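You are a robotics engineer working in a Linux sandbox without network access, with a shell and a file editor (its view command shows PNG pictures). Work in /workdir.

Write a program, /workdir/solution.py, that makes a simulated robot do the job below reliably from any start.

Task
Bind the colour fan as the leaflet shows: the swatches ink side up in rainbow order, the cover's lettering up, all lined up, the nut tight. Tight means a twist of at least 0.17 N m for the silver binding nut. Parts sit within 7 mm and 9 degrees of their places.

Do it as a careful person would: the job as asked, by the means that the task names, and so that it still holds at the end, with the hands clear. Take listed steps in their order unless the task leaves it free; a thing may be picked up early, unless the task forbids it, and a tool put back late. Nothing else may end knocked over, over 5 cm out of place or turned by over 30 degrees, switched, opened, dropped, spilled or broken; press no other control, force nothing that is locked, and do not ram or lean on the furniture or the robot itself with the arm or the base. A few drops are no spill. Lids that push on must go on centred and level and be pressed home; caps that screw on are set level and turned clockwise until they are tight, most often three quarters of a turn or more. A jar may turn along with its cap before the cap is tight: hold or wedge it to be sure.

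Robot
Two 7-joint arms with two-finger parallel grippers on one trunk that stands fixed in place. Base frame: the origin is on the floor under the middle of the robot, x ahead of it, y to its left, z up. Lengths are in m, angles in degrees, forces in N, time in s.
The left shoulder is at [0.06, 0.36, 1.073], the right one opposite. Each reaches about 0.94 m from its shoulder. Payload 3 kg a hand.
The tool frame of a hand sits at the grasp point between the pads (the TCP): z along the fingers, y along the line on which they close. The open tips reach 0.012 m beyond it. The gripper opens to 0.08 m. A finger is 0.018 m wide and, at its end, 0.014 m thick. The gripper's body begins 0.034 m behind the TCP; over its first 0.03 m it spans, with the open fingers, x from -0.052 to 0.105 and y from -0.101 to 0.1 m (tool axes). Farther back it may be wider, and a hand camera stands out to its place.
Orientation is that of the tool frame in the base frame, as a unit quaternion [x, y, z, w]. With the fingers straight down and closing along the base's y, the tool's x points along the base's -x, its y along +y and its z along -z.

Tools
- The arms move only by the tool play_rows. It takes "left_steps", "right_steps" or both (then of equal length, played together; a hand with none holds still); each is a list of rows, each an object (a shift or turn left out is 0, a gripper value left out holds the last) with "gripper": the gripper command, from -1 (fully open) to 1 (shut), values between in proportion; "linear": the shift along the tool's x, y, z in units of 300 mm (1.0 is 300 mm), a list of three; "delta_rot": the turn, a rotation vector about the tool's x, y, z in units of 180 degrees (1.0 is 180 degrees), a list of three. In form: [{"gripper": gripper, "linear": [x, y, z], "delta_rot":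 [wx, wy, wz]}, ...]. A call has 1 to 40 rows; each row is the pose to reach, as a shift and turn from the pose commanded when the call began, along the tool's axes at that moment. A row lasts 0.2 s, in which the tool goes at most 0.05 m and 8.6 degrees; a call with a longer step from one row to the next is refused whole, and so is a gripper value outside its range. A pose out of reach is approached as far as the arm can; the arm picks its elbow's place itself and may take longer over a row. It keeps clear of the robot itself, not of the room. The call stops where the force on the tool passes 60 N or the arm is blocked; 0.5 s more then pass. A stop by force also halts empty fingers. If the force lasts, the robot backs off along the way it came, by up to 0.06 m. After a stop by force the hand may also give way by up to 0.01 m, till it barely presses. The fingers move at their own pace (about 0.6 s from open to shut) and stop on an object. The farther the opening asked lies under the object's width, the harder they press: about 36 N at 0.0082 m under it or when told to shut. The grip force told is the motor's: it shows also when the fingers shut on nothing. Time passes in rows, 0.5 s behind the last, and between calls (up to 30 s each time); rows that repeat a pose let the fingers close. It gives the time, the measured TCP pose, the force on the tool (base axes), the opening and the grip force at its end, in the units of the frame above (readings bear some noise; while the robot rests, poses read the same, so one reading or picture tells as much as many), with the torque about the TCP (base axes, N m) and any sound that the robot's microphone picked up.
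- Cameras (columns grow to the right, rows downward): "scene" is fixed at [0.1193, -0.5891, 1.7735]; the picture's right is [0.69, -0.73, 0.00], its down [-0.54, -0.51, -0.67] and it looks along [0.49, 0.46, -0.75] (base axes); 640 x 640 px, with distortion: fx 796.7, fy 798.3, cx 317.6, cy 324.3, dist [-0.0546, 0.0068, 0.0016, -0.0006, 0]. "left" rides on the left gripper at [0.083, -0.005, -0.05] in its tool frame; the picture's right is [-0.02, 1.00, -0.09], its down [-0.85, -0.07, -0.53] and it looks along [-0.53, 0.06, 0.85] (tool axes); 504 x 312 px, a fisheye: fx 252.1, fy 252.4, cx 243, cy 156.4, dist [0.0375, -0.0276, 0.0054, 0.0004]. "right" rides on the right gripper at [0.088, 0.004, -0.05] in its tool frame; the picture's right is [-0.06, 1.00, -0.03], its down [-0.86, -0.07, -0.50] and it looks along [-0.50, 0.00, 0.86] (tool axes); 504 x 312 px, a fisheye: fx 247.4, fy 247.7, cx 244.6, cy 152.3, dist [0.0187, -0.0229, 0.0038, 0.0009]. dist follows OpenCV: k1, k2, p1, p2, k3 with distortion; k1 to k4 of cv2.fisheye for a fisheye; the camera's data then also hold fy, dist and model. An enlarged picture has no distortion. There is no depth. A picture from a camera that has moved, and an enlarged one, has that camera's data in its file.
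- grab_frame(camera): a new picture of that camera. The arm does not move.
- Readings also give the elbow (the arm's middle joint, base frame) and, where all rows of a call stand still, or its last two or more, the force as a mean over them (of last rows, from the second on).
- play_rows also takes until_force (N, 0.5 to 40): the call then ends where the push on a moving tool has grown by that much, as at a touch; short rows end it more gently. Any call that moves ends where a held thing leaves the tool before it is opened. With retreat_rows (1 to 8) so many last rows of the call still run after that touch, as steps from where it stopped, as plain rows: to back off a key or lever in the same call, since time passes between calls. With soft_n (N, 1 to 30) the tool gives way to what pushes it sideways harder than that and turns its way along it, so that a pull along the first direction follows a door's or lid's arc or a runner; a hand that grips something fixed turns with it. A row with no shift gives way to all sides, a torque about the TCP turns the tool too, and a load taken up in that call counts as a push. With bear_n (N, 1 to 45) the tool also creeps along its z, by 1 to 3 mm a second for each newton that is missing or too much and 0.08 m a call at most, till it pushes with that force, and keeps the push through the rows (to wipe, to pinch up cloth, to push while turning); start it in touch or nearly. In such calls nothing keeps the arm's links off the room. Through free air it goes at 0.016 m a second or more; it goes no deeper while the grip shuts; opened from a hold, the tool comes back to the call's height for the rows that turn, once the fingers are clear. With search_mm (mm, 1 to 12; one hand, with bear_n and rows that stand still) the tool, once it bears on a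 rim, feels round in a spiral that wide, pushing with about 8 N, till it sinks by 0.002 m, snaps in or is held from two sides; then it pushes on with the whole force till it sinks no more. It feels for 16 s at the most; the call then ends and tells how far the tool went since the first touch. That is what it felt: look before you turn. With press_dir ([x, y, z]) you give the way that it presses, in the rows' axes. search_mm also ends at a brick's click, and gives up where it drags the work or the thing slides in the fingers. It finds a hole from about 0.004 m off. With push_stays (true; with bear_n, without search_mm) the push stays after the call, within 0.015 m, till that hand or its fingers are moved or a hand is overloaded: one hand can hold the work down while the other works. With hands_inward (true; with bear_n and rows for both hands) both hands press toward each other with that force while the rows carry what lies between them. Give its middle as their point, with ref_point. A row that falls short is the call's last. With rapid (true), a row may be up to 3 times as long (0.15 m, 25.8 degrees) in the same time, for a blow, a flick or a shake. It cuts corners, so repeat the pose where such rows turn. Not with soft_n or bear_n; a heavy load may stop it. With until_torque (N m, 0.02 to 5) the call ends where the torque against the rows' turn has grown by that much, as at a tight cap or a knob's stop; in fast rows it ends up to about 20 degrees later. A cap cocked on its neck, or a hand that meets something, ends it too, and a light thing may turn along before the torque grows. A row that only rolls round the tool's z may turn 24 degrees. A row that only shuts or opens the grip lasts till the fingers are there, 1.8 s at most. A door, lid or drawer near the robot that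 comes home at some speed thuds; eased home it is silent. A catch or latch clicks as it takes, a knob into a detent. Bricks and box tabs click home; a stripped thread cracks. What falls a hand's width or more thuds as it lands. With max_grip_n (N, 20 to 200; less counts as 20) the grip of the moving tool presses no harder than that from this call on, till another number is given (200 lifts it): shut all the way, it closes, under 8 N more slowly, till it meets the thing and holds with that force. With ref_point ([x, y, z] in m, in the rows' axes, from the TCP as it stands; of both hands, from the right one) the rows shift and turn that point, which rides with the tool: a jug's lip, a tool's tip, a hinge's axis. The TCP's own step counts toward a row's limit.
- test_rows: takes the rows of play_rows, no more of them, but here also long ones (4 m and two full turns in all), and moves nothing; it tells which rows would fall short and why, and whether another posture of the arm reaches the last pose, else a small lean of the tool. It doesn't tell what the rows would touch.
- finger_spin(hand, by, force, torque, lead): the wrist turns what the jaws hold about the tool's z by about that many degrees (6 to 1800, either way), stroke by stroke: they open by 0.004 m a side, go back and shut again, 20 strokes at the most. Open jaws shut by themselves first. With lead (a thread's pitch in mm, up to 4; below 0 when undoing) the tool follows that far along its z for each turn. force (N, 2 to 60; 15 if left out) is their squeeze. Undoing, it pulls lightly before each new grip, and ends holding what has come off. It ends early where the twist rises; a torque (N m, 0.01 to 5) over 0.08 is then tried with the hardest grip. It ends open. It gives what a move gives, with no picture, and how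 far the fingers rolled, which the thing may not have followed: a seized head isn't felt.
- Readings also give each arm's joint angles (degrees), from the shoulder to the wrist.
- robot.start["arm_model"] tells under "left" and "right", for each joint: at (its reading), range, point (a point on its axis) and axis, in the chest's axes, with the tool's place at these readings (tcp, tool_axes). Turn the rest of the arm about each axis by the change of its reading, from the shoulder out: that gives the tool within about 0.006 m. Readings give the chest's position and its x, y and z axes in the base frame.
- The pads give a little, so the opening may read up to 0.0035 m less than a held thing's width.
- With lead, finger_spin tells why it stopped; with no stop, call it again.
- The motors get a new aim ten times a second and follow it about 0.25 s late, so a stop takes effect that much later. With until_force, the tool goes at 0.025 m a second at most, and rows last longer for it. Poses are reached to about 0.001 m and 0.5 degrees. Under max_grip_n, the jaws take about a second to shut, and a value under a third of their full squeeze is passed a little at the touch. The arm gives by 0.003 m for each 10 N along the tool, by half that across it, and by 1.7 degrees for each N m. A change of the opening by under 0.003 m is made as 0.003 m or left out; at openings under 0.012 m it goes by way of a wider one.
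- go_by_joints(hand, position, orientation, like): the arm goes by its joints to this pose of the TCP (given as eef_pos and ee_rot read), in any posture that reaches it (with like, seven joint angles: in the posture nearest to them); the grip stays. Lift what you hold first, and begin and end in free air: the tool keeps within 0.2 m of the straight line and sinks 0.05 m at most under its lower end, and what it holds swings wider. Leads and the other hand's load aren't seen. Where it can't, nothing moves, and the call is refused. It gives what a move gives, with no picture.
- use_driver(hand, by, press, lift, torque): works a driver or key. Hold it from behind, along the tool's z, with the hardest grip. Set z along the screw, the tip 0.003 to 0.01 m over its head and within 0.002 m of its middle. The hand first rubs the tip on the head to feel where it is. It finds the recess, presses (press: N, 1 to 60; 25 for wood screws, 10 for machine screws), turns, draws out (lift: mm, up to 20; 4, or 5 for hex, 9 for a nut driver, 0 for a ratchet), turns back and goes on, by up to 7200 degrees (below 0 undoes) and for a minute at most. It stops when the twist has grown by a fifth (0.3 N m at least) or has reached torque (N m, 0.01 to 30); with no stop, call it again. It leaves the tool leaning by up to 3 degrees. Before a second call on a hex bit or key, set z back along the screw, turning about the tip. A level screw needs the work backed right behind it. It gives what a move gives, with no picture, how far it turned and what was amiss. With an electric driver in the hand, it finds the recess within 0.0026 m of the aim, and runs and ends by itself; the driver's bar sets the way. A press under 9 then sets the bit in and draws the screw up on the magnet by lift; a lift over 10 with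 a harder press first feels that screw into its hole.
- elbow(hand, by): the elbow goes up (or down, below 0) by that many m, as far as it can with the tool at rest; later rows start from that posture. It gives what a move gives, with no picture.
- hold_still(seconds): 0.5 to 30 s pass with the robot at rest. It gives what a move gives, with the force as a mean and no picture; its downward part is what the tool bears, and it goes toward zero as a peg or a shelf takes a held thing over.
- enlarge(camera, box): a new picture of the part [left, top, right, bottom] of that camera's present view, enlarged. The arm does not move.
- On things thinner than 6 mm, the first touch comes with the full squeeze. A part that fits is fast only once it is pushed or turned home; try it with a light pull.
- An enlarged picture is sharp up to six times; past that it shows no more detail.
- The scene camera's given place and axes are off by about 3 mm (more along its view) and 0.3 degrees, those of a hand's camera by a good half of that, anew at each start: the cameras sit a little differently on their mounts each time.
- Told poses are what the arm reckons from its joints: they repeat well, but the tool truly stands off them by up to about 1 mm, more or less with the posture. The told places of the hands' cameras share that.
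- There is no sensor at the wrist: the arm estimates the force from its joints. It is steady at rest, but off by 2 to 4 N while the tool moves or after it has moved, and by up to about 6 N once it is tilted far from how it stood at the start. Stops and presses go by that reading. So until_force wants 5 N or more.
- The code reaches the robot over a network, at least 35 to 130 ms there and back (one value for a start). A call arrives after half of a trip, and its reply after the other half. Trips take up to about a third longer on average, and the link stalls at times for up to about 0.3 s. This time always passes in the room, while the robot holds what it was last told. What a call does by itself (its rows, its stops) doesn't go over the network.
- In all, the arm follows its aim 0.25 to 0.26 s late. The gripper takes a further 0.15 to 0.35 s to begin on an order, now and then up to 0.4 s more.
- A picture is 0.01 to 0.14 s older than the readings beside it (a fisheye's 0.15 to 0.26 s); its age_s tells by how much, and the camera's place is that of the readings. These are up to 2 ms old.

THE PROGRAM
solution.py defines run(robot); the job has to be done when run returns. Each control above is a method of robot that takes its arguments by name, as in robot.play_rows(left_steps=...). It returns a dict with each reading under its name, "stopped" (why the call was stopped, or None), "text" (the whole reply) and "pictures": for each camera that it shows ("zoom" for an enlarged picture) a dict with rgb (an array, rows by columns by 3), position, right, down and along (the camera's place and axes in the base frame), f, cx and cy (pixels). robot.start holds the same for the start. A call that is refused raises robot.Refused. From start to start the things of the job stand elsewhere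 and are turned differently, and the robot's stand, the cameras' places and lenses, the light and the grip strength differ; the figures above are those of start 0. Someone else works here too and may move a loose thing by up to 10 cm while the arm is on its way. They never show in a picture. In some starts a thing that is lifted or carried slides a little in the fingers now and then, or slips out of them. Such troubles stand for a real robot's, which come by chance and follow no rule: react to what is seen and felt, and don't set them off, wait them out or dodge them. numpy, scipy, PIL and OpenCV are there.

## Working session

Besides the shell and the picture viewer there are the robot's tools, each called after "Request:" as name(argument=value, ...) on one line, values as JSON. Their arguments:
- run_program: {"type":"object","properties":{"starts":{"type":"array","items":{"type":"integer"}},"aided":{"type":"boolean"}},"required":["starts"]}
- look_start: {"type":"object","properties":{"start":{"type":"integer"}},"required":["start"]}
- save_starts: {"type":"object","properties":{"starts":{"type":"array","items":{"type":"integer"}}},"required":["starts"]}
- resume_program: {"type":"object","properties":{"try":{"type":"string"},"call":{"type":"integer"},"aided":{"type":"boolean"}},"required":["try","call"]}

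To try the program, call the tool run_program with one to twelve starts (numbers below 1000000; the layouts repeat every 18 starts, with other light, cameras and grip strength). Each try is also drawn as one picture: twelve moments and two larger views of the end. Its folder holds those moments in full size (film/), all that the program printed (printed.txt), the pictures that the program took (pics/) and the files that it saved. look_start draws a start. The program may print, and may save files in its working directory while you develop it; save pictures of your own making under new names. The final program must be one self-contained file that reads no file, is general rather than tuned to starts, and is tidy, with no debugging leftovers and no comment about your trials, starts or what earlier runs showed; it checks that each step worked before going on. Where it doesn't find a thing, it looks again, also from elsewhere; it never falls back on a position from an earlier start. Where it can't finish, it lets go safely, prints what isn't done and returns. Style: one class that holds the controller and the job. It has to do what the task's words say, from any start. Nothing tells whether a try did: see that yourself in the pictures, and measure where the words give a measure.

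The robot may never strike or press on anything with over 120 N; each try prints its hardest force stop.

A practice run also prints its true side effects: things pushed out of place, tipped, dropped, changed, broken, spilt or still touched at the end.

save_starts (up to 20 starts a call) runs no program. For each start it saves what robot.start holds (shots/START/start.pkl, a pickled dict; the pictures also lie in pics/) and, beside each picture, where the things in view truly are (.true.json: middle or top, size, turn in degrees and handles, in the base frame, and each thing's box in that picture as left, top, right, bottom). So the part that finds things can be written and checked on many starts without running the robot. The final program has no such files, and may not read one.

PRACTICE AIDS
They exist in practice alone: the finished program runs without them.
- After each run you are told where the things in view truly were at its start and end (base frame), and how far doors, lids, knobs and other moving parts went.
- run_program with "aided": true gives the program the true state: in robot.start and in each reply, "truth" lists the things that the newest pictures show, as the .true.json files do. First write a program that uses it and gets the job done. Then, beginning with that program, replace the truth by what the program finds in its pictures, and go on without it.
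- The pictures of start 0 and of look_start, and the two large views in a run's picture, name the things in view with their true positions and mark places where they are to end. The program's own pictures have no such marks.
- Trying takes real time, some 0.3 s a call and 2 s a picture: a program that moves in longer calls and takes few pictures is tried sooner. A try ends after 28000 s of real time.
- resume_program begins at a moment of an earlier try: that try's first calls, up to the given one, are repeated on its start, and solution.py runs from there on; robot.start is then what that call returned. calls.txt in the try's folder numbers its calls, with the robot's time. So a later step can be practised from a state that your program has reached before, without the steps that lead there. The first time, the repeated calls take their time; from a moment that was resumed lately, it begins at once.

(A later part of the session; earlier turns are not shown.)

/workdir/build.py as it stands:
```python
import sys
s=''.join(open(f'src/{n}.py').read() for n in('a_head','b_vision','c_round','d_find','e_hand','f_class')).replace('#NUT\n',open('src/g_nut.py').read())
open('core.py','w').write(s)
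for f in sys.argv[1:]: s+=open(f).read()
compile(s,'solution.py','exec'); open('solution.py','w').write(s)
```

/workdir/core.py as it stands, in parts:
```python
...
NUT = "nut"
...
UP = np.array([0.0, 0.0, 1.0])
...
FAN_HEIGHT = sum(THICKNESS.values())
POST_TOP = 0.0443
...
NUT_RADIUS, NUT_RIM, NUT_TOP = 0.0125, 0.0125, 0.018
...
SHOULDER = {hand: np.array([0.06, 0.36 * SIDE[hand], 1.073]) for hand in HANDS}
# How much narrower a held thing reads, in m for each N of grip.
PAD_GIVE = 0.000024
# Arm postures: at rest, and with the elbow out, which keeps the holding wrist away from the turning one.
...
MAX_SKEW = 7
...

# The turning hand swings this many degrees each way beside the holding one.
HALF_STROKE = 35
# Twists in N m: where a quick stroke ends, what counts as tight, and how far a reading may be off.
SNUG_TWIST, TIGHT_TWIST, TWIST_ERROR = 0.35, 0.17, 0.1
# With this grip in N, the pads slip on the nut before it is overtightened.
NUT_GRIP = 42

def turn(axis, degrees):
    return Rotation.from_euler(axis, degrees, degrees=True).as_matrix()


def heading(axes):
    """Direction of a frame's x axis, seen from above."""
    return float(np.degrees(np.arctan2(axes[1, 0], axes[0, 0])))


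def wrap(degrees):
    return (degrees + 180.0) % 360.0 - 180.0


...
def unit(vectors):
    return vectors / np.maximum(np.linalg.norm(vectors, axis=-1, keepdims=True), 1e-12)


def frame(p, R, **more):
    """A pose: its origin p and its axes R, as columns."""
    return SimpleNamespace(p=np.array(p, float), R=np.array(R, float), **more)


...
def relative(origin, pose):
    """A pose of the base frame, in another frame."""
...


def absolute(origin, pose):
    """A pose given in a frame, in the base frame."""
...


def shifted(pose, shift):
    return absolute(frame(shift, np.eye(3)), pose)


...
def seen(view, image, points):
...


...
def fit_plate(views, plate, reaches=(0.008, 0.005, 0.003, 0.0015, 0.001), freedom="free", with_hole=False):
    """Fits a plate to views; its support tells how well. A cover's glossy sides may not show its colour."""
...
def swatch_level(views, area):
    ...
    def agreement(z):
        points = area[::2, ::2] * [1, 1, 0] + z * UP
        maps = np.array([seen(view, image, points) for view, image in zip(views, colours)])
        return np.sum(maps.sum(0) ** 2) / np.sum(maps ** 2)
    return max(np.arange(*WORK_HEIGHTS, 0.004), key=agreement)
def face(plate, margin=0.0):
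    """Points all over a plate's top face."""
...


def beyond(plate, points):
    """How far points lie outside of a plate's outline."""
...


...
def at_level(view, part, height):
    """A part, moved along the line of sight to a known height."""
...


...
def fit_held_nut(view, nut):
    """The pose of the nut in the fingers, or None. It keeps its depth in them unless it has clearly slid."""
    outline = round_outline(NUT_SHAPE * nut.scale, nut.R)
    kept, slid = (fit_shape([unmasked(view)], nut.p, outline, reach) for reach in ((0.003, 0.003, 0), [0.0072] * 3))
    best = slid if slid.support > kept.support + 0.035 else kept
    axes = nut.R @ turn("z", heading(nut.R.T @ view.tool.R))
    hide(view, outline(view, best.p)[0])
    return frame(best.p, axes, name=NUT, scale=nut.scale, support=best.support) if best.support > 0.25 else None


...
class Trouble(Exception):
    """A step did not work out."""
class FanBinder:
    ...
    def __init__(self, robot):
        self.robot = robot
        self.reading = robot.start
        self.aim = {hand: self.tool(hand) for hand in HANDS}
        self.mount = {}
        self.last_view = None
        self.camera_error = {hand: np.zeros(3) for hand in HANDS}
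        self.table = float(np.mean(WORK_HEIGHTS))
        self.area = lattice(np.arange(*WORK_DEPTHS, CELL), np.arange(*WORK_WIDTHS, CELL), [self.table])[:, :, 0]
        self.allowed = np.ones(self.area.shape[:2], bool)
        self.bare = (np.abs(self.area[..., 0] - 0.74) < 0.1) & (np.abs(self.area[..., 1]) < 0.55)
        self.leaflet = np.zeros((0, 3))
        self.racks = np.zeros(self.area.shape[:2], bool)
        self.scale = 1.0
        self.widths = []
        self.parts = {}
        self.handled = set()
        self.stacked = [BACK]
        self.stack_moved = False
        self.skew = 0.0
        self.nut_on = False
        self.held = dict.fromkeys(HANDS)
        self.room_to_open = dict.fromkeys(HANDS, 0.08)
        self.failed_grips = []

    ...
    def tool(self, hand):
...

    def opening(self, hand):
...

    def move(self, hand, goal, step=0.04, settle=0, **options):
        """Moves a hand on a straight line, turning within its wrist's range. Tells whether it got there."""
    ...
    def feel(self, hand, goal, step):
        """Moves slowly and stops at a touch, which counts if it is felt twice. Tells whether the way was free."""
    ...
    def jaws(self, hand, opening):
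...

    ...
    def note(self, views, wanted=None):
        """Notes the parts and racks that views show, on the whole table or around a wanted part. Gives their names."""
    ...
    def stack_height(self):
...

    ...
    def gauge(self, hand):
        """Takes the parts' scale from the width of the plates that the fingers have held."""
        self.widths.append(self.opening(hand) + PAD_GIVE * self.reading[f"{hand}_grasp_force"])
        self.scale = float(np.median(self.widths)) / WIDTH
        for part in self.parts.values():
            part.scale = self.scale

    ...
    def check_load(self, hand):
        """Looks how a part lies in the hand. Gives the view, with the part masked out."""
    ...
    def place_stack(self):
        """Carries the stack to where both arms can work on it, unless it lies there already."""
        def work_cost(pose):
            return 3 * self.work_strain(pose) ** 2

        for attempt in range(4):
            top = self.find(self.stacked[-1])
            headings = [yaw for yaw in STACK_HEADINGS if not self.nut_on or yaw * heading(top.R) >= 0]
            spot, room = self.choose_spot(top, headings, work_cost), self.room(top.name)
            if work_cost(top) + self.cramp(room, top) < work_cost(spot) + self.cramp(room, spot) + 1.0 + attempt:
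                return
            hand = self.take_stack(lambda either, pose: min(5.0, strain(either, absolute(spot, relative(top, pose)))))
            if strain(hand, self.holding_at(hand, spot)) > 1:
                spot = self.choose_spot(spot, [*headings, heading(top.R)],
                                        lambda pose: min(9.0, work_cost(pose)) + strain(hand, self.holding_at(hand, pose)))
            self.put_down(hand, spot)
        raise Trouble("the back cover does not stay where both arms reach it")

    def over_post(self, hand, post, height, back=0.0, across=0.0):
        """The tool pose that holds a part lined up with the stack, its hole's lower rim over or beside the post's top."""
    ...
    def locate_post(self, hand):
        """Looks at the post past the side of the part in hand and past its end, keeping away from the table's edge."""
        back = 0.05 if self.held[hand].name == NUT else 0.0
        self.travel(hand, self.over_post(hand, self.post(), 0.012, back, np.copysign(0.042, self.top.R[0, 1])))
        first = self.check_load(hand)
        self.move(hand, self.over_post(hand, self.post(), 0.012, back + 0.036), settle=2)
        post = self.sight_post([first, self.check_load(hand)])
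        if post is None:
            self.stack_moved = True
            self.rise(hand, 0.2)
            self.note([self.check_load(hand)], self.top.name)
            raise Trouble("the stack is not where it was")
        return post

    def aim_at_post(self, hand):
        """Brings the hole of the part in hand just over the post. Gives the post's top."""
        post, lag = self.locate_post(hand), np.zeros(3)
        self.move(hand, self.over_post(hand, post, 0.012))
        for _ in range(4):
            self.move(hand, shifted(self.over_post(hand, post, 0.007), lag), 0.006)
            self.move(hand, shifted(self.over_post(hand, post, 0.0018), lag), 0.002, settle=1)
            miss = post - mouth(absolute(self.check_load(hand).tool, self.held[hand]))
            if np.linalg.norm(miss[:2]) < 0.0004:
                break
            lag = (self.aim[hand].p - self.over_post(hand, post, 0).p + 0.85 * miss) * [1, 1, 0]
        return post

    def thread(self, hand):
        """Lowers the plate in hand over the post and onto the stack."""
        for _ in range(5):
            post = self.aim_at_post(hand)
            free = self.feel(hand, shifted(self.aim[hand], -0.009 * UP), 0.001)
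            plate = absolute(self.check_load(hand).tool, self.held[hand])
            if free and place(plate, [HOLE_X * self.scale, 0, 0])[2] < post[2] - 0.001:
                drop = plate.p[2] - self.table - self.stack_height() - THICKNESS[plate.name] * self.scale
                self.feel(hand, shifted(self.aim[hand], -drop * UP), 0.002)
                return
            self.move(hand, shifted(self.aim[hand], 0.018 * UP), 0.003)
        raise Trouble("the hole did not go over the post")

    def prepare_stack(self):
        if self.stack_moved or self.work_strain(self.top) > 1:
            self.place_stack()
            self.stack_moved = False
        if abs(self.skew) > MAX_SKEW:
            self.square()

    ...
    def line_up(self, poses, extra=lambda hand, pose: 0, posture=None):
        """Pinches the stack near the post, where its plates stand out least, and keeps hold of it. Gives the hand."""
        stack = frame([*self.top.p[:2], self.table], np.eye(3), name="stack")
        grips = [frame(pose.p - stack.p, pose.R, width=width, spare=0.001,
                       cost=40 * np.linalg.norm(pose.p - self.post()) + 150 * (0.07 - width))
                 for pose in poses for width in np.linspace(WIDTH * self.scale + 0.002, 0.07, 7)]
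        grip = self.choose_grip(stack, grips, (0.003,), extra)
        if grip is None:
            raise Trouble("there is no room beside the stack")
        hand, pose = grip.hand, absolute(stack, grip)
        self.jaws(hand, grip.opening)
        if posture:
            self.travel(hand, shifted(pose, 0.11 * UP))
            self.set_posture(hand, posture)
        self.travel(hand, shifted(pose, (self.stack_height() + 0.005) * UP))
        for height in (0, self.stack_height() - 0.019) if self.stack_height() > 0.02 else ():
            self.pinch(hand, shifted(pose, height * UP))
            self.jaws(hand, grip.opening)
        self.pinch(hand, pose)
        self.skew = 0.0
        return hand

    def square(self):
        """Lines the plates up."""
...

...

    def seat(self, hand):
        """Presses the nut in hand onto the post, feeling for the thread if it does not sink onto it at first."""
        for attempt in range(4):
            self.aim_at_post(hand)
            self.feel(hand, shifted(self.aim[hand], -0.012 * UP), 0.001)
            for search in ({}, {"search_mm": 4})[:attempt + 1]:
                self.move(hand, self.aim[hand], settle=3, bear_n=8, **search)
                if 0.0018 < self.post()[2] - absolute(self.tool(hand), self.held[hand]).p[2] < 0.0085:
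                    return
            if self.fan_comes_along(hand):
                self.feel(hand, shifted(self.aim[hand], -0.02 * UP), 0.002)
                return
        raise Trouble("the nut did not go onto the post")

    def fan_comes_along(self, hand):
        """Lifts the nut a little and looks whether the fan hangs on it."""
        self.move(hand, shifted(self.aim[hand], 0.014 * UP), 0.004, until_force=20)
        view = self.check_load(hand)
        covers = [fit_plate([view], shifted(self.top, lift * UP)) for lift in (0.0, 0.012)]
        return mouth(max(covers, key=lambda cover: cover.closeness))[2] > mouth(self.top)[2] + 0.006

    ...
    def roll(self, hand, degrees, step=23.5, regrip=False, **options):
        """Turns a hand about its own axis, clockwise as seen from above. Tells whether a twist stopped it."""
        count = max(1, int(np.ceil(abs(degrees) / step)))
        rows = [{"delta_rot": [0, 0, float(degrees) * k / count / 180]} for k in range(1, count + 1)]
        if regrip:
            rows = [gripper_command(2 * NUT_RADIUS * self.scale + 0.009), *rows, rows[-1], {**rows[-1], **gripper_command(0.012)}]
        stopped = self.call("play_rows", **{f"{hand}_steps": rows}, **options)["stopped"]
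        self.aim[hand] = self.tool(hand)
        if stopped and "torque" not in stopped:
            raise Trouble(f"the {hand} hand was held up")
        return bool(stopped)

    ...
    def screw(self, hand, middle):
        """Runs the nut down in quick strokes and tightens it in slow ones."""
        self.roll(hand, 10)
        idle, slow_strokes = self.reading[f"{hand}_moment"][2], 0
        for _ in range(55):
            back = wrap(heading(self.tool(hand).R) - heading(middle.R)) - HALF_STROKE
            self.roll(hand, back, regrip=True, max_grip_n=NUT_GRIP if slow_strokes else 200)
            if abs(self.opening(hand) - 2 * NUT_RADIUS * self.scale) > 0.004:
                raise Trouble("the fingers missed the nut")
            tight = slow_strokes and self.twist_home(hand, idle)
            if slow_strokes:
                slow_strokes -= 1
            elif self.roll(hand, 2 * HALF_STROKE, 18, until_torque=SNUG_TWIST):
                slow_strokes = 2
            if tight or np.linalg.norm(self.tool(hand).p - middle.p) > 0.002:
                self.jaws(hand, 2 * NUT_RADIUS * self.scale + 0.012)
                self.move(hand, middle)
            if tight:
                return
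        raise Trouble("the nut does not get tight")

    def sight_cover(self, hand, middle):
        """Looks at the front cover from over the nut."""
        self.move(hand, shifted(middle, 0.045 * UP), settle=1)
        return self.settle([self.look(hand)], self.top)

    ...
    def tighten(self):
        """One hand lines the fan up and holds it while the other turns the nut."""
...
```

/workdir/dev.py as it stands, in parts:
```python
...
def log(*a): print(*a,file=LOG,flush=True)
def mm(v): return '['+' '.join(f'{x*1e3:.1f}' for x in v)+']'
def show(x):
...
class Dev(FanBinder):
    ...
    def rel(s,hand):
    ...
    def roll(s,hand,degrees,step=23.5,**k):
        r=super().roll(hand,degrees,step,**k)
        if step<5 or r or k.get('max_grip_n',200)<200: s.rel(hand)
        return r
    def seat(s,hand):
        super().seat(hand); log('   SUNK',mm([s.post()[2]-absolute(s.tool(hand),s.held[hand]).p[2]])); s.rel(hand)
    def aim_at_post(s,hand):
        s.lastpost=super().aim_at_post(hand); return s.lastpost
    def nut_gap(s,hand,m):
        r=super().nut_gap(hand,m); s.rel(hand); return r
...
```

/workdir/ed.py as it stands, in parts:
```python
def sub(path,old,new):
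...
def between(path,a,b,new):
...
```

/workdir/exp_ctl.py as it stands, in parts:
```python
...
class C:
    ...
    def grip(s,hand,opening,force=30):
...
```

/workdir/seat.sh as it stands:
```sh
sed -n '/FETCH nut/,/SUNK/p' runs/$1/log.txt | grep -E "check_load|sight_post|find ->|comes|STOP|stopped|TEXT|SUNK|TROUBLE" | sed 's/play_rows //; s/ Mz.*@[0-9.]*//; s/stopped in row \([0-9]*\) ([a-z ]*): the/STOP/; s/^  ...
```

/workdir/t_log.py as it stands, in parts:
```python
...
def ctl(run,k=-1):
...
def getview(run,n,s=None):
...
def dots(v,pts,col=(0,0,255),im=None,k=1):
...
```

```bash
cd /workdir && cat src/b_vision.py | sed -n 60,240p
```

```text
    angles = np.arange(count) * 2 * np.pi / count
    return np.stack([np.cos(angles), np.sin(angles), np.zeros(count)], 1)


def project(view, points):
    """Pixels (column, row) at which a view shows points of the base frame."""
    x, y, z = np.moveaxis((points - view.p) @ view.R, -1, 0)
    if view.fisheye is None:
        gain = 1 / np.maximum(z, 1e-4)
    else:
        radius = np.maximum(np.hypot(x, y), 1e-9)
        theta = np.arctan2(radius, z)
        gain = theta * np.polyval([*view.fisheye[::-1], 1.0], theta ** 2) / radius
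    return np.stack([x * gain, y * gain], -1) * view.focal + view.centre


def sample(image, pixels):
    """Bilinear values of an image at pixels; zero outside of it."""
    grid = np.clip(pixels, -1e4, 1e4).astype(np.float32).reshape(-1, pixels.shape[-2], 2)
    values = cv2.remap(image, grid, None, cv2.INTER_LINEAR)
    return values.reshape(pixels.shape[:-1] + image.shape[2:])


def seen(view, image, points):
    return sample(image, project(view, points))


def hide(view, points):
    """Marks the part of a view that a body with these corners covers."""
    pixels = np.clip(project(view, points.reshape(-1, 3)), -2000, 2000)
    cv2.fillConvexPoly(view.clear, cv2.convexHull(pixels.astype(np.int32)), 0)


def unmasked(view):
    return frame(**{**vars(view), "clear": np.ones_like(view.clear)})


def make_view(picture, camera, tool, opening, table_points):
    """A hand camera's picture with its lens, its colour classes and the part that the hand leaves clear."""
    view = frame(camera.p, camera.R, tool=tool, opening=opening)
    view.focal = np.array([picture["f"], picture.get("fy", picture["f"])])
    view.centre = np.array([picture["cx"], picture["cy"]])
    view.fisheye = picture["dist"] if picture.get("model") == "fisheye" else None
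    view.rgb = cv2.GaussianBlur(np.asarray(picture["rgb"], np.float32), (0, 0), 0.8)

    view.clear = np.zeros(view.rgb.shape[:2], np.float32)
    view.clear[3:-3, 3:-3] = 1
    hide(view, place(tool, lattice([-0.03, 0.021], np.linspace(-0.1, 0.1, 9), [-0.045, -0.034])))
    for side in (-1, 1):
        hide(view, place(tool, lattice([-0.011, 0.011], side * (opening / 2 + np.array([-0.002, 0.016])), [-0.008, 0.014])))
        hide(view, place(tool, lattice([-0.013, 0.013], side * (opening / 2 + np.array([0.005, 0.027])), [-0.036, -0.005])))

    logs = np.log(view.rgb + 8)
    tint = np.dstack([logs[..., 0] - logs[..., 1], logs[..., 2] - logs[..., 1], logs.mean(-1)])
    table = seen(view, tint, table_points)[seen(view, view.clear, table_points) > 0.99]
    if len(table) < 30:
        table = tint[::6, ::6][view.clear[::6, ::6] > 0]
    table = table[::len(table) // 600 + 1]
    alike = np.linalg.norm(table[:, None, :2] - table[None, :, :2], axis=-1) < 0.04
    view.tint = tint - np.median(table[alike[alike.sum(1).argmax()]], axis=0)

    odds = {}
    for name, (a, b, along, across, light, light_spread) in COLOURS.items():
        ux, uy = (float(value) for value in unit(np.array([a, b])))
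        da, db = view.tint[..., 0] - a, view.tint[..., 1] - b
        distance = (((da * ux + db * uy) / along) ** 2 + ((db * ux - da * uy) / across) ** 2
                    + ((view.tint[..., 2] - light) / light_spread) ** 2)
        odds[name] = (1 + distance / 8) ** -5.5 / (along * across * light_spread)
    total = sum(odds.values())
    view.share = {name: value / total for name, value in odds.items()}
    paleness = 4 * (view.tint[..., 0] + view.tint[..., 1]) + 1.5 * np.maximum(view.tint[..., 2], 0)
    view.share["pale"] = (view.share["grey"] + view.share["table"]) * (view.tint[..., 2] > -0.7) * np.clip(paleness, 0, 1)
    return view


def plate_outline(with_hole):
    """Points around a plate's top face and their outward normals, at a scale of 1."""
    points, normals = [], []
    a, b = LENGTH / 2 - CORNER, WIDTH / 2 - CORNER
    for sign in (-1, 1):
        for x in np.linspace(-a, a, 44):
            points.append([x, sign * WIDTH / 2, 0])
            normals.append([0, sign, 0])
        for y in np.linspace(-b, b, 16):
            points.append([sign * LENGTH / 2, y, 0])
            normals.append([sign, 0, 0])
    for normal in ring(16):
        if abs(normal[0] * normal[1]) > 0.1:
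            points.append(np.sign(normal) * [a, b, 0] + CORNER * normal)
            normals.append(normal)
    if with_hole:
        points.extend([HOLE_X, 0, 0] + HOLE_RADIUS * ring(24))
        normals.extend(-ring(24))
    return np.array(points, float), np.array(normals, float)


def find_edges(view, paint, points, normals, reach):
    """Where a colour ends near points of an outline; within a short reach any sharp edge will do, as glare hides colours.

    Gives pixels, directions across the edge, their weights, and the weights by the colour alone.
    """
    def fall(values, width):
        kernel = np.r_[np.ones(width), 0, -np.ones(width)][None] / width
        return cv2.filter2D(values, -1, kernel, borderType=cv2.BORDER_REPLICATE)

    pixels = project(view, points)
    along = project(view, points + 1e-4 * normals[1]) - pixels
    across = unit(np.stack([along[:, 1], -along[:, 0]], 1))
    across *= np.sign(np.sum(across * (project(view, points + 1e-4 * normals[0]) - pixels), 1))[:, None]
    span = np.maximum(2.5, reach * view.focal[0] / np.linalg.norm(points - view.p, axis=1))
    steps = np.arange(-np.ceil(span.max()) - 4, np.ceil(span.max()) + 4.1, 0.5)
    lines = pixels[:, None] + steps[:, None] * across[:, None]
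    rgb = sample(view.rgb, lines)
    clear = cv2.erode(sample(view.clear, lines), np.ones((1, 9), np.uint8)) > 0.99
    strength = drop = fall(sample(view.share[paint], lines), 6) * clear
    if reach <= 0.003:
        contrast = np.linalg.norm(fall(np.log(rgb + 20), 5), axis=-1)
        strength = np.maximum(drop, 0.8 * contrast / (contrast + 0.1) * clear)
    best = np.argmax(strength * np.clip(1.5 - (steps / span[:, None]) ** 2, 0, 1.4), axis=1)
    rows = np.arange(len(points))
    slope = np.linalg.norm(np.gradient(rgb, axis=1), axis=-1)
    offset = steps[best]
    for _ in range(3):
        pull = slope ** 3 * np.exp(-0.5 * ((steps - offset[:, None]) / 1.2) ** 2) + 1e-9
        offset = pull @ steps / pull.sum(1)
    weights = np.clip((np.array([strength, drop])[:, rows, best] - 0.35) / 0.25, 0, 1)
    return pixels + offset[:, None] * across, across, *weights


def fit_plate(views, plate, reaches=(0.008, 0.005, 0.003, 0.0015, 0.001), freedom="free", with_hole=False):
    """Fits a plate to views; its support tells how well. A cover's glossy sides may not show its colour."""
    fit = fit_outline(views, plate, reaches, freedom, with_hole, THICKNESS[plate.name])
    if PAINT[plate.name] == "brown":
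        top_only = fit_outline(views, plate, reaches, freedom, with_hole, 0.0)
        if top_only.closeness > 1.03 * fit.closeness:
            return top_only
    return fit


def fit_outline(views, plate, reaches, freedom, with_hole, thickness):
    """Moves a plate until its outline lies on the edges of its colour, looking for them less far each time."""
    outline, outward = plate_outline(with_hole)

    def moved(change):
        axes = plate.R @ Rotation.from_rotvec(change[3:6]).as_matrix()
        return frame(plate.p + change[:3], axes, name=plate.name, scale=plate.scale + change[6])

    def misses(change):
        pose = moved(change)
        return np.concatenate([np.sum((project(view, place(pose, local * pose.scale)) - pixels) * across, 1)
                               for view, local, pixels, across, *_ in found]) + change[7]

    leeway = np.array(LEEWAY[freedom]) + 1e-7
    for reach in reaches:
        found, visible = [], 0.0
        normals = outward @ plate.R.T, np.cross(UP, outward) @ plate.R.T
        for view in views:
            facing = np.sum((view.p - place(plate, outline * plate.scale)) * normals[0], 1) > 0
            local = outline - np.outer(facing, UP) * thickness
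            points = place(plate, local * plate.scale)
            found.append((view, local, *find_edges(view, PAINT[plate.name], points, normals, reach)))
            visible += seen(view, view.clear, points).sum()
        trust, coloured = np.concatenate([item[-2:] for item in found], axis=1)
        slack = np.concatenate([np.full(len(outline), max(0.7, 0.3 * reach * view.focal[0] / np.linalg.norm(plate.p - view.p)))
                                for view in views])
        change = np.zeros(8)
        start = misses(change)
        slopes = np.stack([(misses(step) - start) / 1e-5 for step in 1e-5 * np.eye(8)], 1)
        for widen in (3, 2, 1, 1, 1):
            weights = trust / (1 + ((start + slopes @ change) / (widen * slack)) ** 2) / slack ** 2
            change = -np.linalg.solve((slopes.T * weights) @ slopes + np.diag(leeway ** -2.0), slopes.T @ (weights * start))
        left = np.abs(misses(change))
        plate = moved(change)
    plate.support = float(min(trust @ (left < 1.5), 4 * coloured @ (left < 1.5)) / max(visible, 0.3 * len(outline)))
    plate.closeness = float(trust @ (1 / (1 + (left / 0.5) ** 2)))
    return plate
```

```bash
cd /workdir && cat > t_50.py <<'E'
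from t_log import *
run='038_start50'; s=ctl(run,9); print(s.stacked, s.top.p, heading(s.top.R))
vs=[getview(run,n,s) for n in (120,121)]
top=frame([.649,.0269,.7649],turn('z',-110.7),name='front cover',scale=s.scale)
for v in vs: fit_held_nut(v,absolute(v.tool,v.held))
f=fit_plate(vs,top,freedom='level'); print(f.p,f.support)
g=fit_plate(vs,top,(0.002,0.001),freedom='level'); print(g.p,g.support)
ims=[]
for v in vs:
    im=v.im.copy(); im[v.clear<0.5]//=2
    for pl,col in((top,(0,255,0)),(f,(0,0,255))):
        pts=face(pl); pts=pts[beyond(pl,pts)>-1e-4]; dots(v,pts,col,im)
    ims+= [im, cv2.cvtColor(np.uint8(255*v.share['brown']),cv2.COLOR_GRAY2BGR)]
print(ims[0].shape)
cv2.imwrite('view/m.png',np.vstack([np.hstack([cv2.resize(i,(500,500)) for i in ims[k:k+2]]) for k in (0,2)]))
E
python3 build.py >/dev/null; python3 t_50.py
```

```text
['back cover', 'purple', 'blue', 'teal', 'green', 'yellow', 'orange', 'red', 'front cover'] [0.64944995 0.02626698 0.7649319 ] -110.42886352024313
[0.64945464 0.02592536 0.76448227] 0.8843095302581787
[0.64945537 0.02592662 0.76448244] 0.8842069506645203
(504, 504, 3)
```

View /workdir/view/m.png

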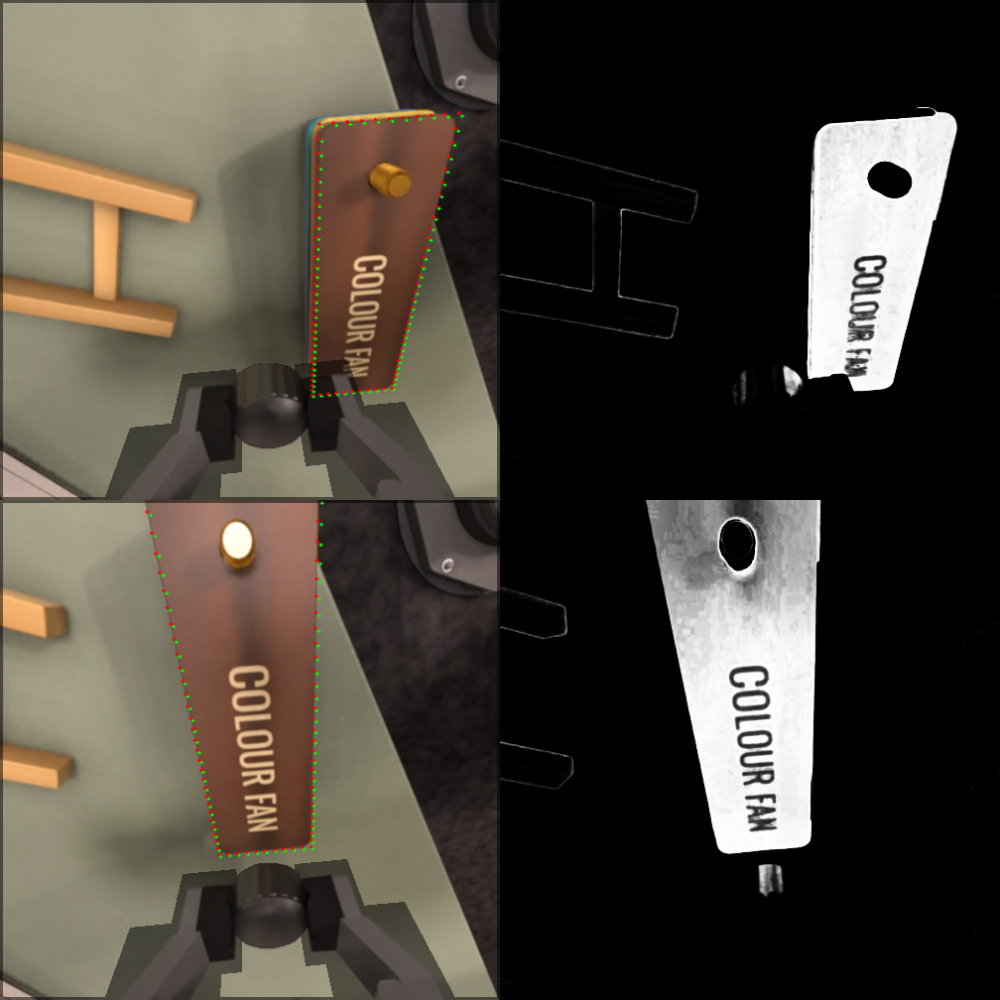

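```bash
cd /workdir && cat > t_50.py <<'E'
from t_log import *
run='038_start50'; s=ctl(run,9)
s.parts[NUT].p[:2]=[.6637,.1586]
v=getview(run,117,s)
print(s.top.p, s.note([v],NUT), s.top.p, s.top.support, s.top.misfit, unit(v.p-s.top.p), seen(v,v.clear,face(s.top)).mean())
pts=face(s.top); pts=pts[beyond(s.top,pts)>-1e-4]; dots(v,pts)
cv2.imwrite('view/m.png',v.im)
E
python3 t_50.py
```

```text
[0.64944995 0.02626698 0.7649319 ] ['front cover', 'nut'] [0.65575962 0.04192365 0.7649319 ] 0.7483011484146118 0.013176222444972296 [-0.37245676  0.70690876  0.60129524] 0.8041548
```

View /workdir/view/m.png

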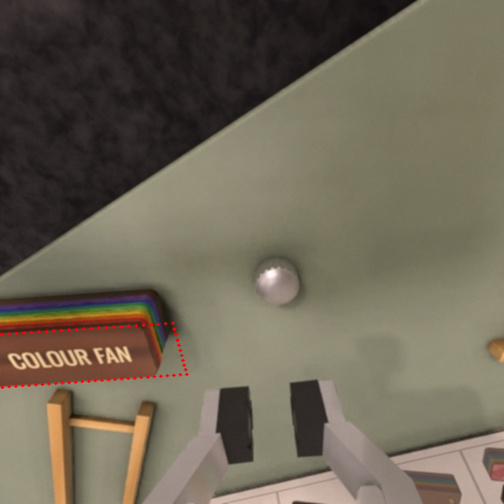

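```bash
cd /workdir && cp -r src src_v3 && cat ed.py && cat > e1.py <<'E'
from ed import *
sub(B,'''        found, visible = [], 0.0
''','''        found, visible = [], []
''')
sub(B,'''            visible += seen(view, view.clear, points).sum()
''','''            visible.extend(seen(view, view.clear, points))
''')
sub(B,'''    plate.support = float(min(trust @ (left < 1.5), 4 * coloured @ (left < 1.5)) / max(visible, 0.3 * len(outline)))
''','''    fitting, ends = left < 1.5, np.tile(np.abs(outward[:, 0]) > 0.5, len(views))
    all_round = min(trust @ fitting, 4 * coloured @ fitting) / max(sum(visible), 0.3 * len(outline))
    plate.support = float(min(all_round, 0.3 + 1.5 * trust @ (fitting & ends) / max(visible @ ends, 10)))
''')
sub(A,'''# How much narrower a held thing reads, in m for each N of grip.
PAD_GIVE = 0.000024''','''# How much narrower a held thing reads.
PAD_GIVE = 0.00135''')
sub(F,'''self.opening(hand) + PAD_GIVE * self.reading[f"{hand}_grasp_force"]''','''self.opening(hand) + PAD_GIVE''')
sub(A,'''# Twists in N m: where a quick stroke ends, what counts as tight, and how far a reading may be off.
SNUG_TWIST, TIGHT_TWIST, TWIST_ERROR = 0.35, 0.17, 0.1
# With this grip in N, the pads slip on the nut before it is overtightened.
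NUT_GRIP = 42''','''# Twists in N m: where a quick stroke ends, what counts as tight, and how far a reading is commonly off.
SNUG_TWIST, TIGHT_TWIST, TWIST_ERROR = 0.35, 0.17, 0.09
# With this grip in N, the pads slip on the nut before it is overtightened.
NUT_GRIP = 50''')
sub(D,'kept.support + 0.035','kept.support + 0.08')
sub(F,'''        self.skew = 0.0
        self.nut_on''','''        self.skew = 0.0
        self.fanned = False
        self.nut_on''')
sub(F,'''        if abs(self.skew) > MAX_SKEW:
            self.square()''','''        if self.fanned or abs(self.skew) > MAX_SKEW:
            self.square()''')
sub(F,'''        self.move(hand, self.over_post(hand, self.post(), 0.012, back + 0.036), settle=2)''','''        self.move(hand, self.over_post(hand, self.post(), 0.012, max(back, 0.036)), settle=2)''')
sub(F,'''    def aim_at_post(self, hand):
        """Brings the hole of the part in hand just over the post. Gives the post's top."""
        post, lag = self.locate_post(hand), np.zeros(3)
''','''    def aim_at_post(self, hand, post):
        """Brings the hole of the part in hand just over the post's top."""
        lag = np.zeros(3)
''')
sub(F,''' * [1, 1, 0]
        return post
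''',''' * [1, 1, 0]
''')
sub(F,'''            post = self.aim_at_post(hand)
''','''            post = self.locate_post(hand)
            self.aim_at_post(hand, post)
''')
sub(G,'''        for height in (0, self.stack_height() - 0.019)''','''        self.fanned = True
        for height in (0, self.stack_height() - 0.019)''')
sub(G,'''        self.skew = 0.0
        return hand''','''        self.skew, self.fanned = 0.0, False
        return hand''')
between(G,'    def seat(self, hand):','    def fan_comes_along','''    def touch_cover(self, hand):
        """Sets the nut in hand on the front cover for a moment, which tells how deep it sits in the fingers."""
        above = self.aim[hand]
        if self.feel(hand, shifted(above, -0.032 * UP), 0.002):
            self.stack_moved = True
            raise Trouble("the front cover was not felt")
        view, load = self.check_load(hand), self.held[hand]
        load.p = relative(view.tool, at_level(view, absolute(view.tool, load), self.top.p[2])).p
        self.move(hand, above, 0.008)

    def seat(self, hand):
        """Presses the nut in hand onto the post, feeling for the thread if it stays on the post's top again."""
        for attempt in range(5):
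            post = self.locate_post(hand)
            post[2] = self.top.p[2] + (POST_TOP - FAN_HEIGHT) * self.scale
            self.touch_cover(hand)
            self.aim_at_post(hand, post)
            self.feel(hand, shifted(self.aim[hand], -0.012 * UP), 0.001)
            for search in ({}, {"search_mm": 3})[:attempt + 1]:
                self.move(hand, self.aim[hand], settle=3, bear_n=8, **search)
                sunk = post[2] - absolute(self.tool(hand), self.held[hand]).p[2]
                if sunk > 0.008:
                    break
                if sunk > 0.0016:
                    return
            if self.fan_comes_along(hand):
                self.feel(hand, shifted(self.aim[hand], -0.02 * UP), 0.002)
                return
        raise Trouble("the nut did not go onto the post")

''')
between(G,'''        if stopped and "torque" not in stopped:''','    def sight_cover','''        if stopped and "torque" not in stopped and "left the tool" not in stopped:
            raise Trouble(f"the {hand} hand was held up")
        return bool(stopped)

    def twists(self, hand, middle):
        """Turns a hand through a stroke in small steps, unless it is drawn aside. Gives the twist after each step."""
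        for _ in range(12):
            self.roll(hand, HALF_STROKE / 6, 3)
            yield self.reading[f"{hand}_moment"][2]
            if np.linalg.norm(self.tool(hand).p - middle.p) > 0.0035:
                return

    def screw(self, hand, middle):
        """Runs the nut down in quick strokes, then tightens it in slow ones until many readings show enough twist."""
        self.roll(hand, -HALF_STROKE)
        idle, felt, slowly, tight = np.mean(list(self.twists(hand, middle))), [], False, False
        for stroke in range(55):
            back = wrap(heading(self.tool(hand).R) - heading(middle.R)) - HALF_STROKE
            self.roll(hand, back, regrip=True, max_grip_n=NUT_GRIP if slowly else 200)
            if abs(self.opening(hand) - 2 * NUT_RADIUS * self.scale) > 0.004:
                raise Trouble("the fingers missed the nut")
            if slowly:
                for twist in self.twists(hand, middle):
                    felt.append(twist - idle)
                    excess = np.array(felt[-24:]) - TIGHT_TWIST
                    tight = np.sum(excess > TWIST_ERROR) >= 6 or np.sum(excess > 3 * TWIST_ERROR) >= 2
                    if tight:
                        break
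                slowly = max(np.mean(felt[-3:]), np.mean(felt[-12:])) > TWIST_ERROR
            else:
                slowly = self.roll(hand, 2 * HALF_STROKE, 18, until_torque=SNUG_TWIST)
                slowly |= self.reading[f"{hand}_moment"][2] - idle > TIGHT_TWIST + TWIST_ERROR
            self.strokes += 1
            slowly |= self.strokes > QUICK_STROKES
            if tight or np.linalg.norm(self.tool(hand).p - middle.p) > 0.002:
                self.jaws(hand, 2 * NUT_RADIUS * self.scale + 0.012)
                self.move(hand, middle)
            if tight:
                return
        raise Trouble("the nut does not get tight")

''')
sub(G,'for stroke in range(55)','for _ in range(55)')
sub(A,'''# The turning hand swings this many degrees each way beside the holding one.
HALF_STROKE = 35''','''# The turning hand swings this many degrees each way beside the holding one, and quickly for so many strokes at most.
HALF_STROKE, QUICK_STROKES = 35, 35''')
sub(F,'''        self.nut_on = False
''','''        self.nut_on = False
        self.strokes = 0
''')
sub(G,'''        self.place_stack()
        self.tighten()''','''        self.place_stack()
        self.prepare_stack()
        self.tighten()''')
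sub(F,'''            self.place_stack()
            self.stack_moved = False
''','''            self.place_stack()
''')
sub(F,''' + 1.0 + attempt:
                return
''',''' + 1.0 + attempt:
                self.stack_moved = False
                return
''')
sub('dev.py','''    def aim_at_post(s,hand):
        s.lastpost=super().aim_at_post(hand); return s.lastpost
''','''    def aim_at_post(s,hand,post):
        s.lastpost=post; super().aim_at_post(hand,post)
    def touch_cover(s,hand):
        super().touch_cover(hand); log('   TOUCHED',show(s.held[hand]))
    def twists(s,hand,m):
        log('   STROKE',s.strokes); return super().twists(hand,m)
''')
sub('dev.py',"mm([s.post()[2]-absolute","mm([s.lastpost[2]-absolute")
sub('dev.py',"if step<5 or r or k.get('max_grip_n',200)<200: s.rel(hand)","if s.opening(hand)<0.03 and (step<5 or r or k.get('max_grip_n',200)<200): s.rel(hand)")
E
python3 e1.py && python3 build.py && sed -i 's/TEXT|SUNK/TEXT|TOUCHED|SUNK/' seat.sh && cat t_sup.py t_set.py | head -60
```

```text
def sub(path,old,new):
    s=open(path).read(); assert s.count(old)==1,(path,old,s.count(old)); open(path,'w').write(s.replace(old,new))
def between(path,a,b,new):
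    s=open(path).read(); i=s.index(a); j=s.index(b,i+1); open(path,'w').write(s[:i]+new+s[j:])
A,B,C,D,E,F,G=('src/'+n+'.py' for n in('a_head','b_vision','c_round','d_find','e_hand','f_class','g_nut'))
import re,sys,glob
from t_log import *
import core_old as old
rng=np.random.default_rng(0)
R={k:[] for k in('take','held','false','dheld','dtake')}
for d in sorted(glob.glob('runs/03[37]_*')):
    run=d[5:]; L=open(d+'/log.txt').read().split('\n'); s=ctl(run); RAW=raw(run)
    for l in L:
        m=re.search(r'find -> <([a-z ]+)\[(.*?)\] h(\S+) t0.0 .*> v(\d+)',l)
        if m and m[1]!='nut' and int(m[4])+1 in RAW and (RAW[int(m[4])+1][3].p-np.array(m[2].split(),float)/1e3)[2]<0.075 and np.linalg.norm((RAW[int(m[4])+1][3].p-np.array(m[2].split(),float)/1e3)[:2])<0.06:
            p=frame(np.array(m[2].split(),float)/1e3,turn('z',float(m[3])),name=m[1],scale=s.scale); v=getview(run,int(m[4])+1,s)
            a,b=old.fit_plate([v],p),fit_plate([v],p); R['take'].append((a.support,b.support)); R['dtake'].append([1e3*np.linalg.norm(x.p-p.p) for x in(a,b)])
            q=shifted(p,turn('z',rng.uniform(0,360))[:,0]*rng.uniform(.015,.06)); a,b=old.fit_plate([v],q),fit_plate([v],q)
            R['false'].append([x.support*(np.linalg.norm(x.p-q.p)<0.007) for x in(a,b)])
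    for n in [n for n in RAW if RAW[n][6] and RAW[n][6].name in ORDER][::4]:
        v=getview(run,n,s); p=absolute(v.tool,v.held); a=old.fit_held_plate(unmasked(v) if 0 else frame(**{**vars(v),'clear':v.clear.copy()}),p); b=fit_held_plate(v,p)
        R['held'].append((a.support,b.support)); R['dheld'].append(np.abs((mouth(a)-mouth(b))@v.tool.R)*1e3)
for k,x in R.items(): print(k,len(x)); print(np.percentile(x,[0,3,10,50,90,97,100],axis=0).T.round(2))
# replays close-up finds of logged runs with the true table and scale
import re,sys
from t_log import *
for run in sys.argv[1:]:
    L=open(f'runs/{run}/log.txt').read().split('\n'); tr=[l for l in L if l.startswith('TRUE')][0].split()
    sts=states(run); k=-1
    for l in L:
        if l.startswith('SAVED'): k+=1
        m=re.search(r'find -> <([a-z ]+)\[(.*?)\] h(\S+) t(\S+) .*> v(\d+) true \[(.*?)\] (\S+) (\S+)',l)
        if not m or m[1]=='nut': continue
        s=ctl(run,k); s.table=s.area[...,2]=float(tr[1]); s.scale=float(tr[2])
        name=m[1]; true=np.array(eval(m[6])); 
        if name=='back cover': continue
        s.parts[name].p=true.copy(); v=getview(run,int(m[5]),s)
        ok=name in s.note([v],name); p=s.parts[name]; e=(p.p-THICKNESS[name]/2*UP-true)*1e3; dh=wrap(heading(p.R)-float(m[7]))
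        bad=not ok or np.abs(e).max()>2.2 or abs(dh)>2 or abs(tilt(p)-float(m[8]))>2.5 or p.support<0.7
        if bad: print(run,m[5],name,ok,e.round(1),round(dh,1),round(tilt(p),1),m[8],round(p.support,2),round(getattr(p,'misfit',-1),3))
        else: print('.',end='')
```

```bash
cd /workdir && cat build.py && mv src src_new && cp -r src_v3 src && python3 build.py && cp core.py core_old.py && rm -r src && mv src_new src && python3 build.py && sed -i "s/03\[37\]_\*/038_start[456]*/" t_sup.py && time python3 t_sup.py
```

```text
import sys
s=''.join(open(f'src/{n}.py').read() for n in('a_head','b_vision','c_round','d_find','e_hand','f_class')).replace('#NUT\n',open('src/g_nut.py').read())
open('core.py','w').write(s)
for f in sys.argv[1:]: s+=open(f).read()
compile(s,'solution.py','exec'); open('solution.py','w').write(s)
take 88
[[0.   0.77 0.9  0.99 1.   1.   1.  ]
 [0.   0.77 0.9  0.99 1.   1.   1.  ]]
held 100
[[0.84 0.86 0.9  0.96 0.99 1.   1.01]
 [0.84 0.86 0.9  0.96 0.99 1.   1.01]]
false 88
[[0.   0.   0.   0.   0.42 0.61 0.76]
 [0.   0.   0.   0.   0.33 0.52 0.76]]
dheld 100
[[0. 0. 0. 0. 0. 0. 0.]
 [0. 0. 0. 0. 0. 0. 0.]
 [0. 0. 0. 0. 0. 0. 0.]]
dtake 88
[[ 0.3   0.46  0.59  1.26  2.45  3.82 10.16]
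 [ 0.3   0.46  0.59  1.26  2.45  3.82 10.16]]
real	0m18.306s
user	0m17.957s
sys	0m0.288s
```

```bash
cd /workdir && time python3 t_set.py $(cd runs; ls -d 038_start[4567]*) 2>&1 | tail -30
```

```text
.............038_start45 10 purple True [-2.6  0.2  0.9] 0.4 0.0 0 0.99 0.029
038_start45 13 purple True [-2.3  0.2  0.6] 0.0 0.0 0 1.0 0.008
038_start45 21 blue True [-2.6 -0.2  0.9] -0.1 0.0 0 1.0 0.017
038_start45 30 teal True [-2.6  0.1  0.9] 0.1 0.0 0 1.0 0.027
...038_start45 54 yellow True [-3.5  0.4  0.9] -0.5 0.0 0 1.0 0.022
....038_start45 98 front cover True [-2.6  0.6 -0.4] -0.3 0.0 0 1.0 0.01
038_start45 108 front cover True [-2.8  0.7 -0.4] -0.6 0.0 0 0.88 0.01
038_start45 109 front cover True [-2.7  0.7 -0.4] -0.6 0.0 0 0.87 0.008
..038_start50 28 blue True [ 4.5  2.9 -1.7] 179.8 7.7 12 0.83 -1
.....038_start50 55 green True [ 0.2 -0.  -1.2] 0.0 8.5 11 0.98 -1
.......................................................................038_start67 95 front cover True [-2.8  0.7 -0.2] 0.2 0.0 0 0.86 0.019
.......038_start69 30 teal True [-2.4 -1.2  1.2] 0.7 7.3 7 1.0 -1
.......038_start69 82 front cover True [-11.7   1.3   3.7] 2.3 7.4 12 0.7 -1
038_start69 85 front cover True [-1.7  0.3  3.2] -0.3 2.5 0 0.97 -1
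........038_start70 33 teal True [13.1 -0.4 -5.2] -1.6 5.5 10 0.86 -1
......................
real	0m37.766s
user	0m37.429s
sys	0m0.331s
```

```bash
cd /workdir && python3 t_50.py; python3 build.py dev.py
```

```text
[0.64944995 0.02626698 0.7649319 ] ['front cover', 'nut'] [0.65575962 0.04192365 0.7649319 ] 0.7229779362678528 0.013176222444972296 [-0.37245676  0.70690876  0.60129524] 0.8041548
```

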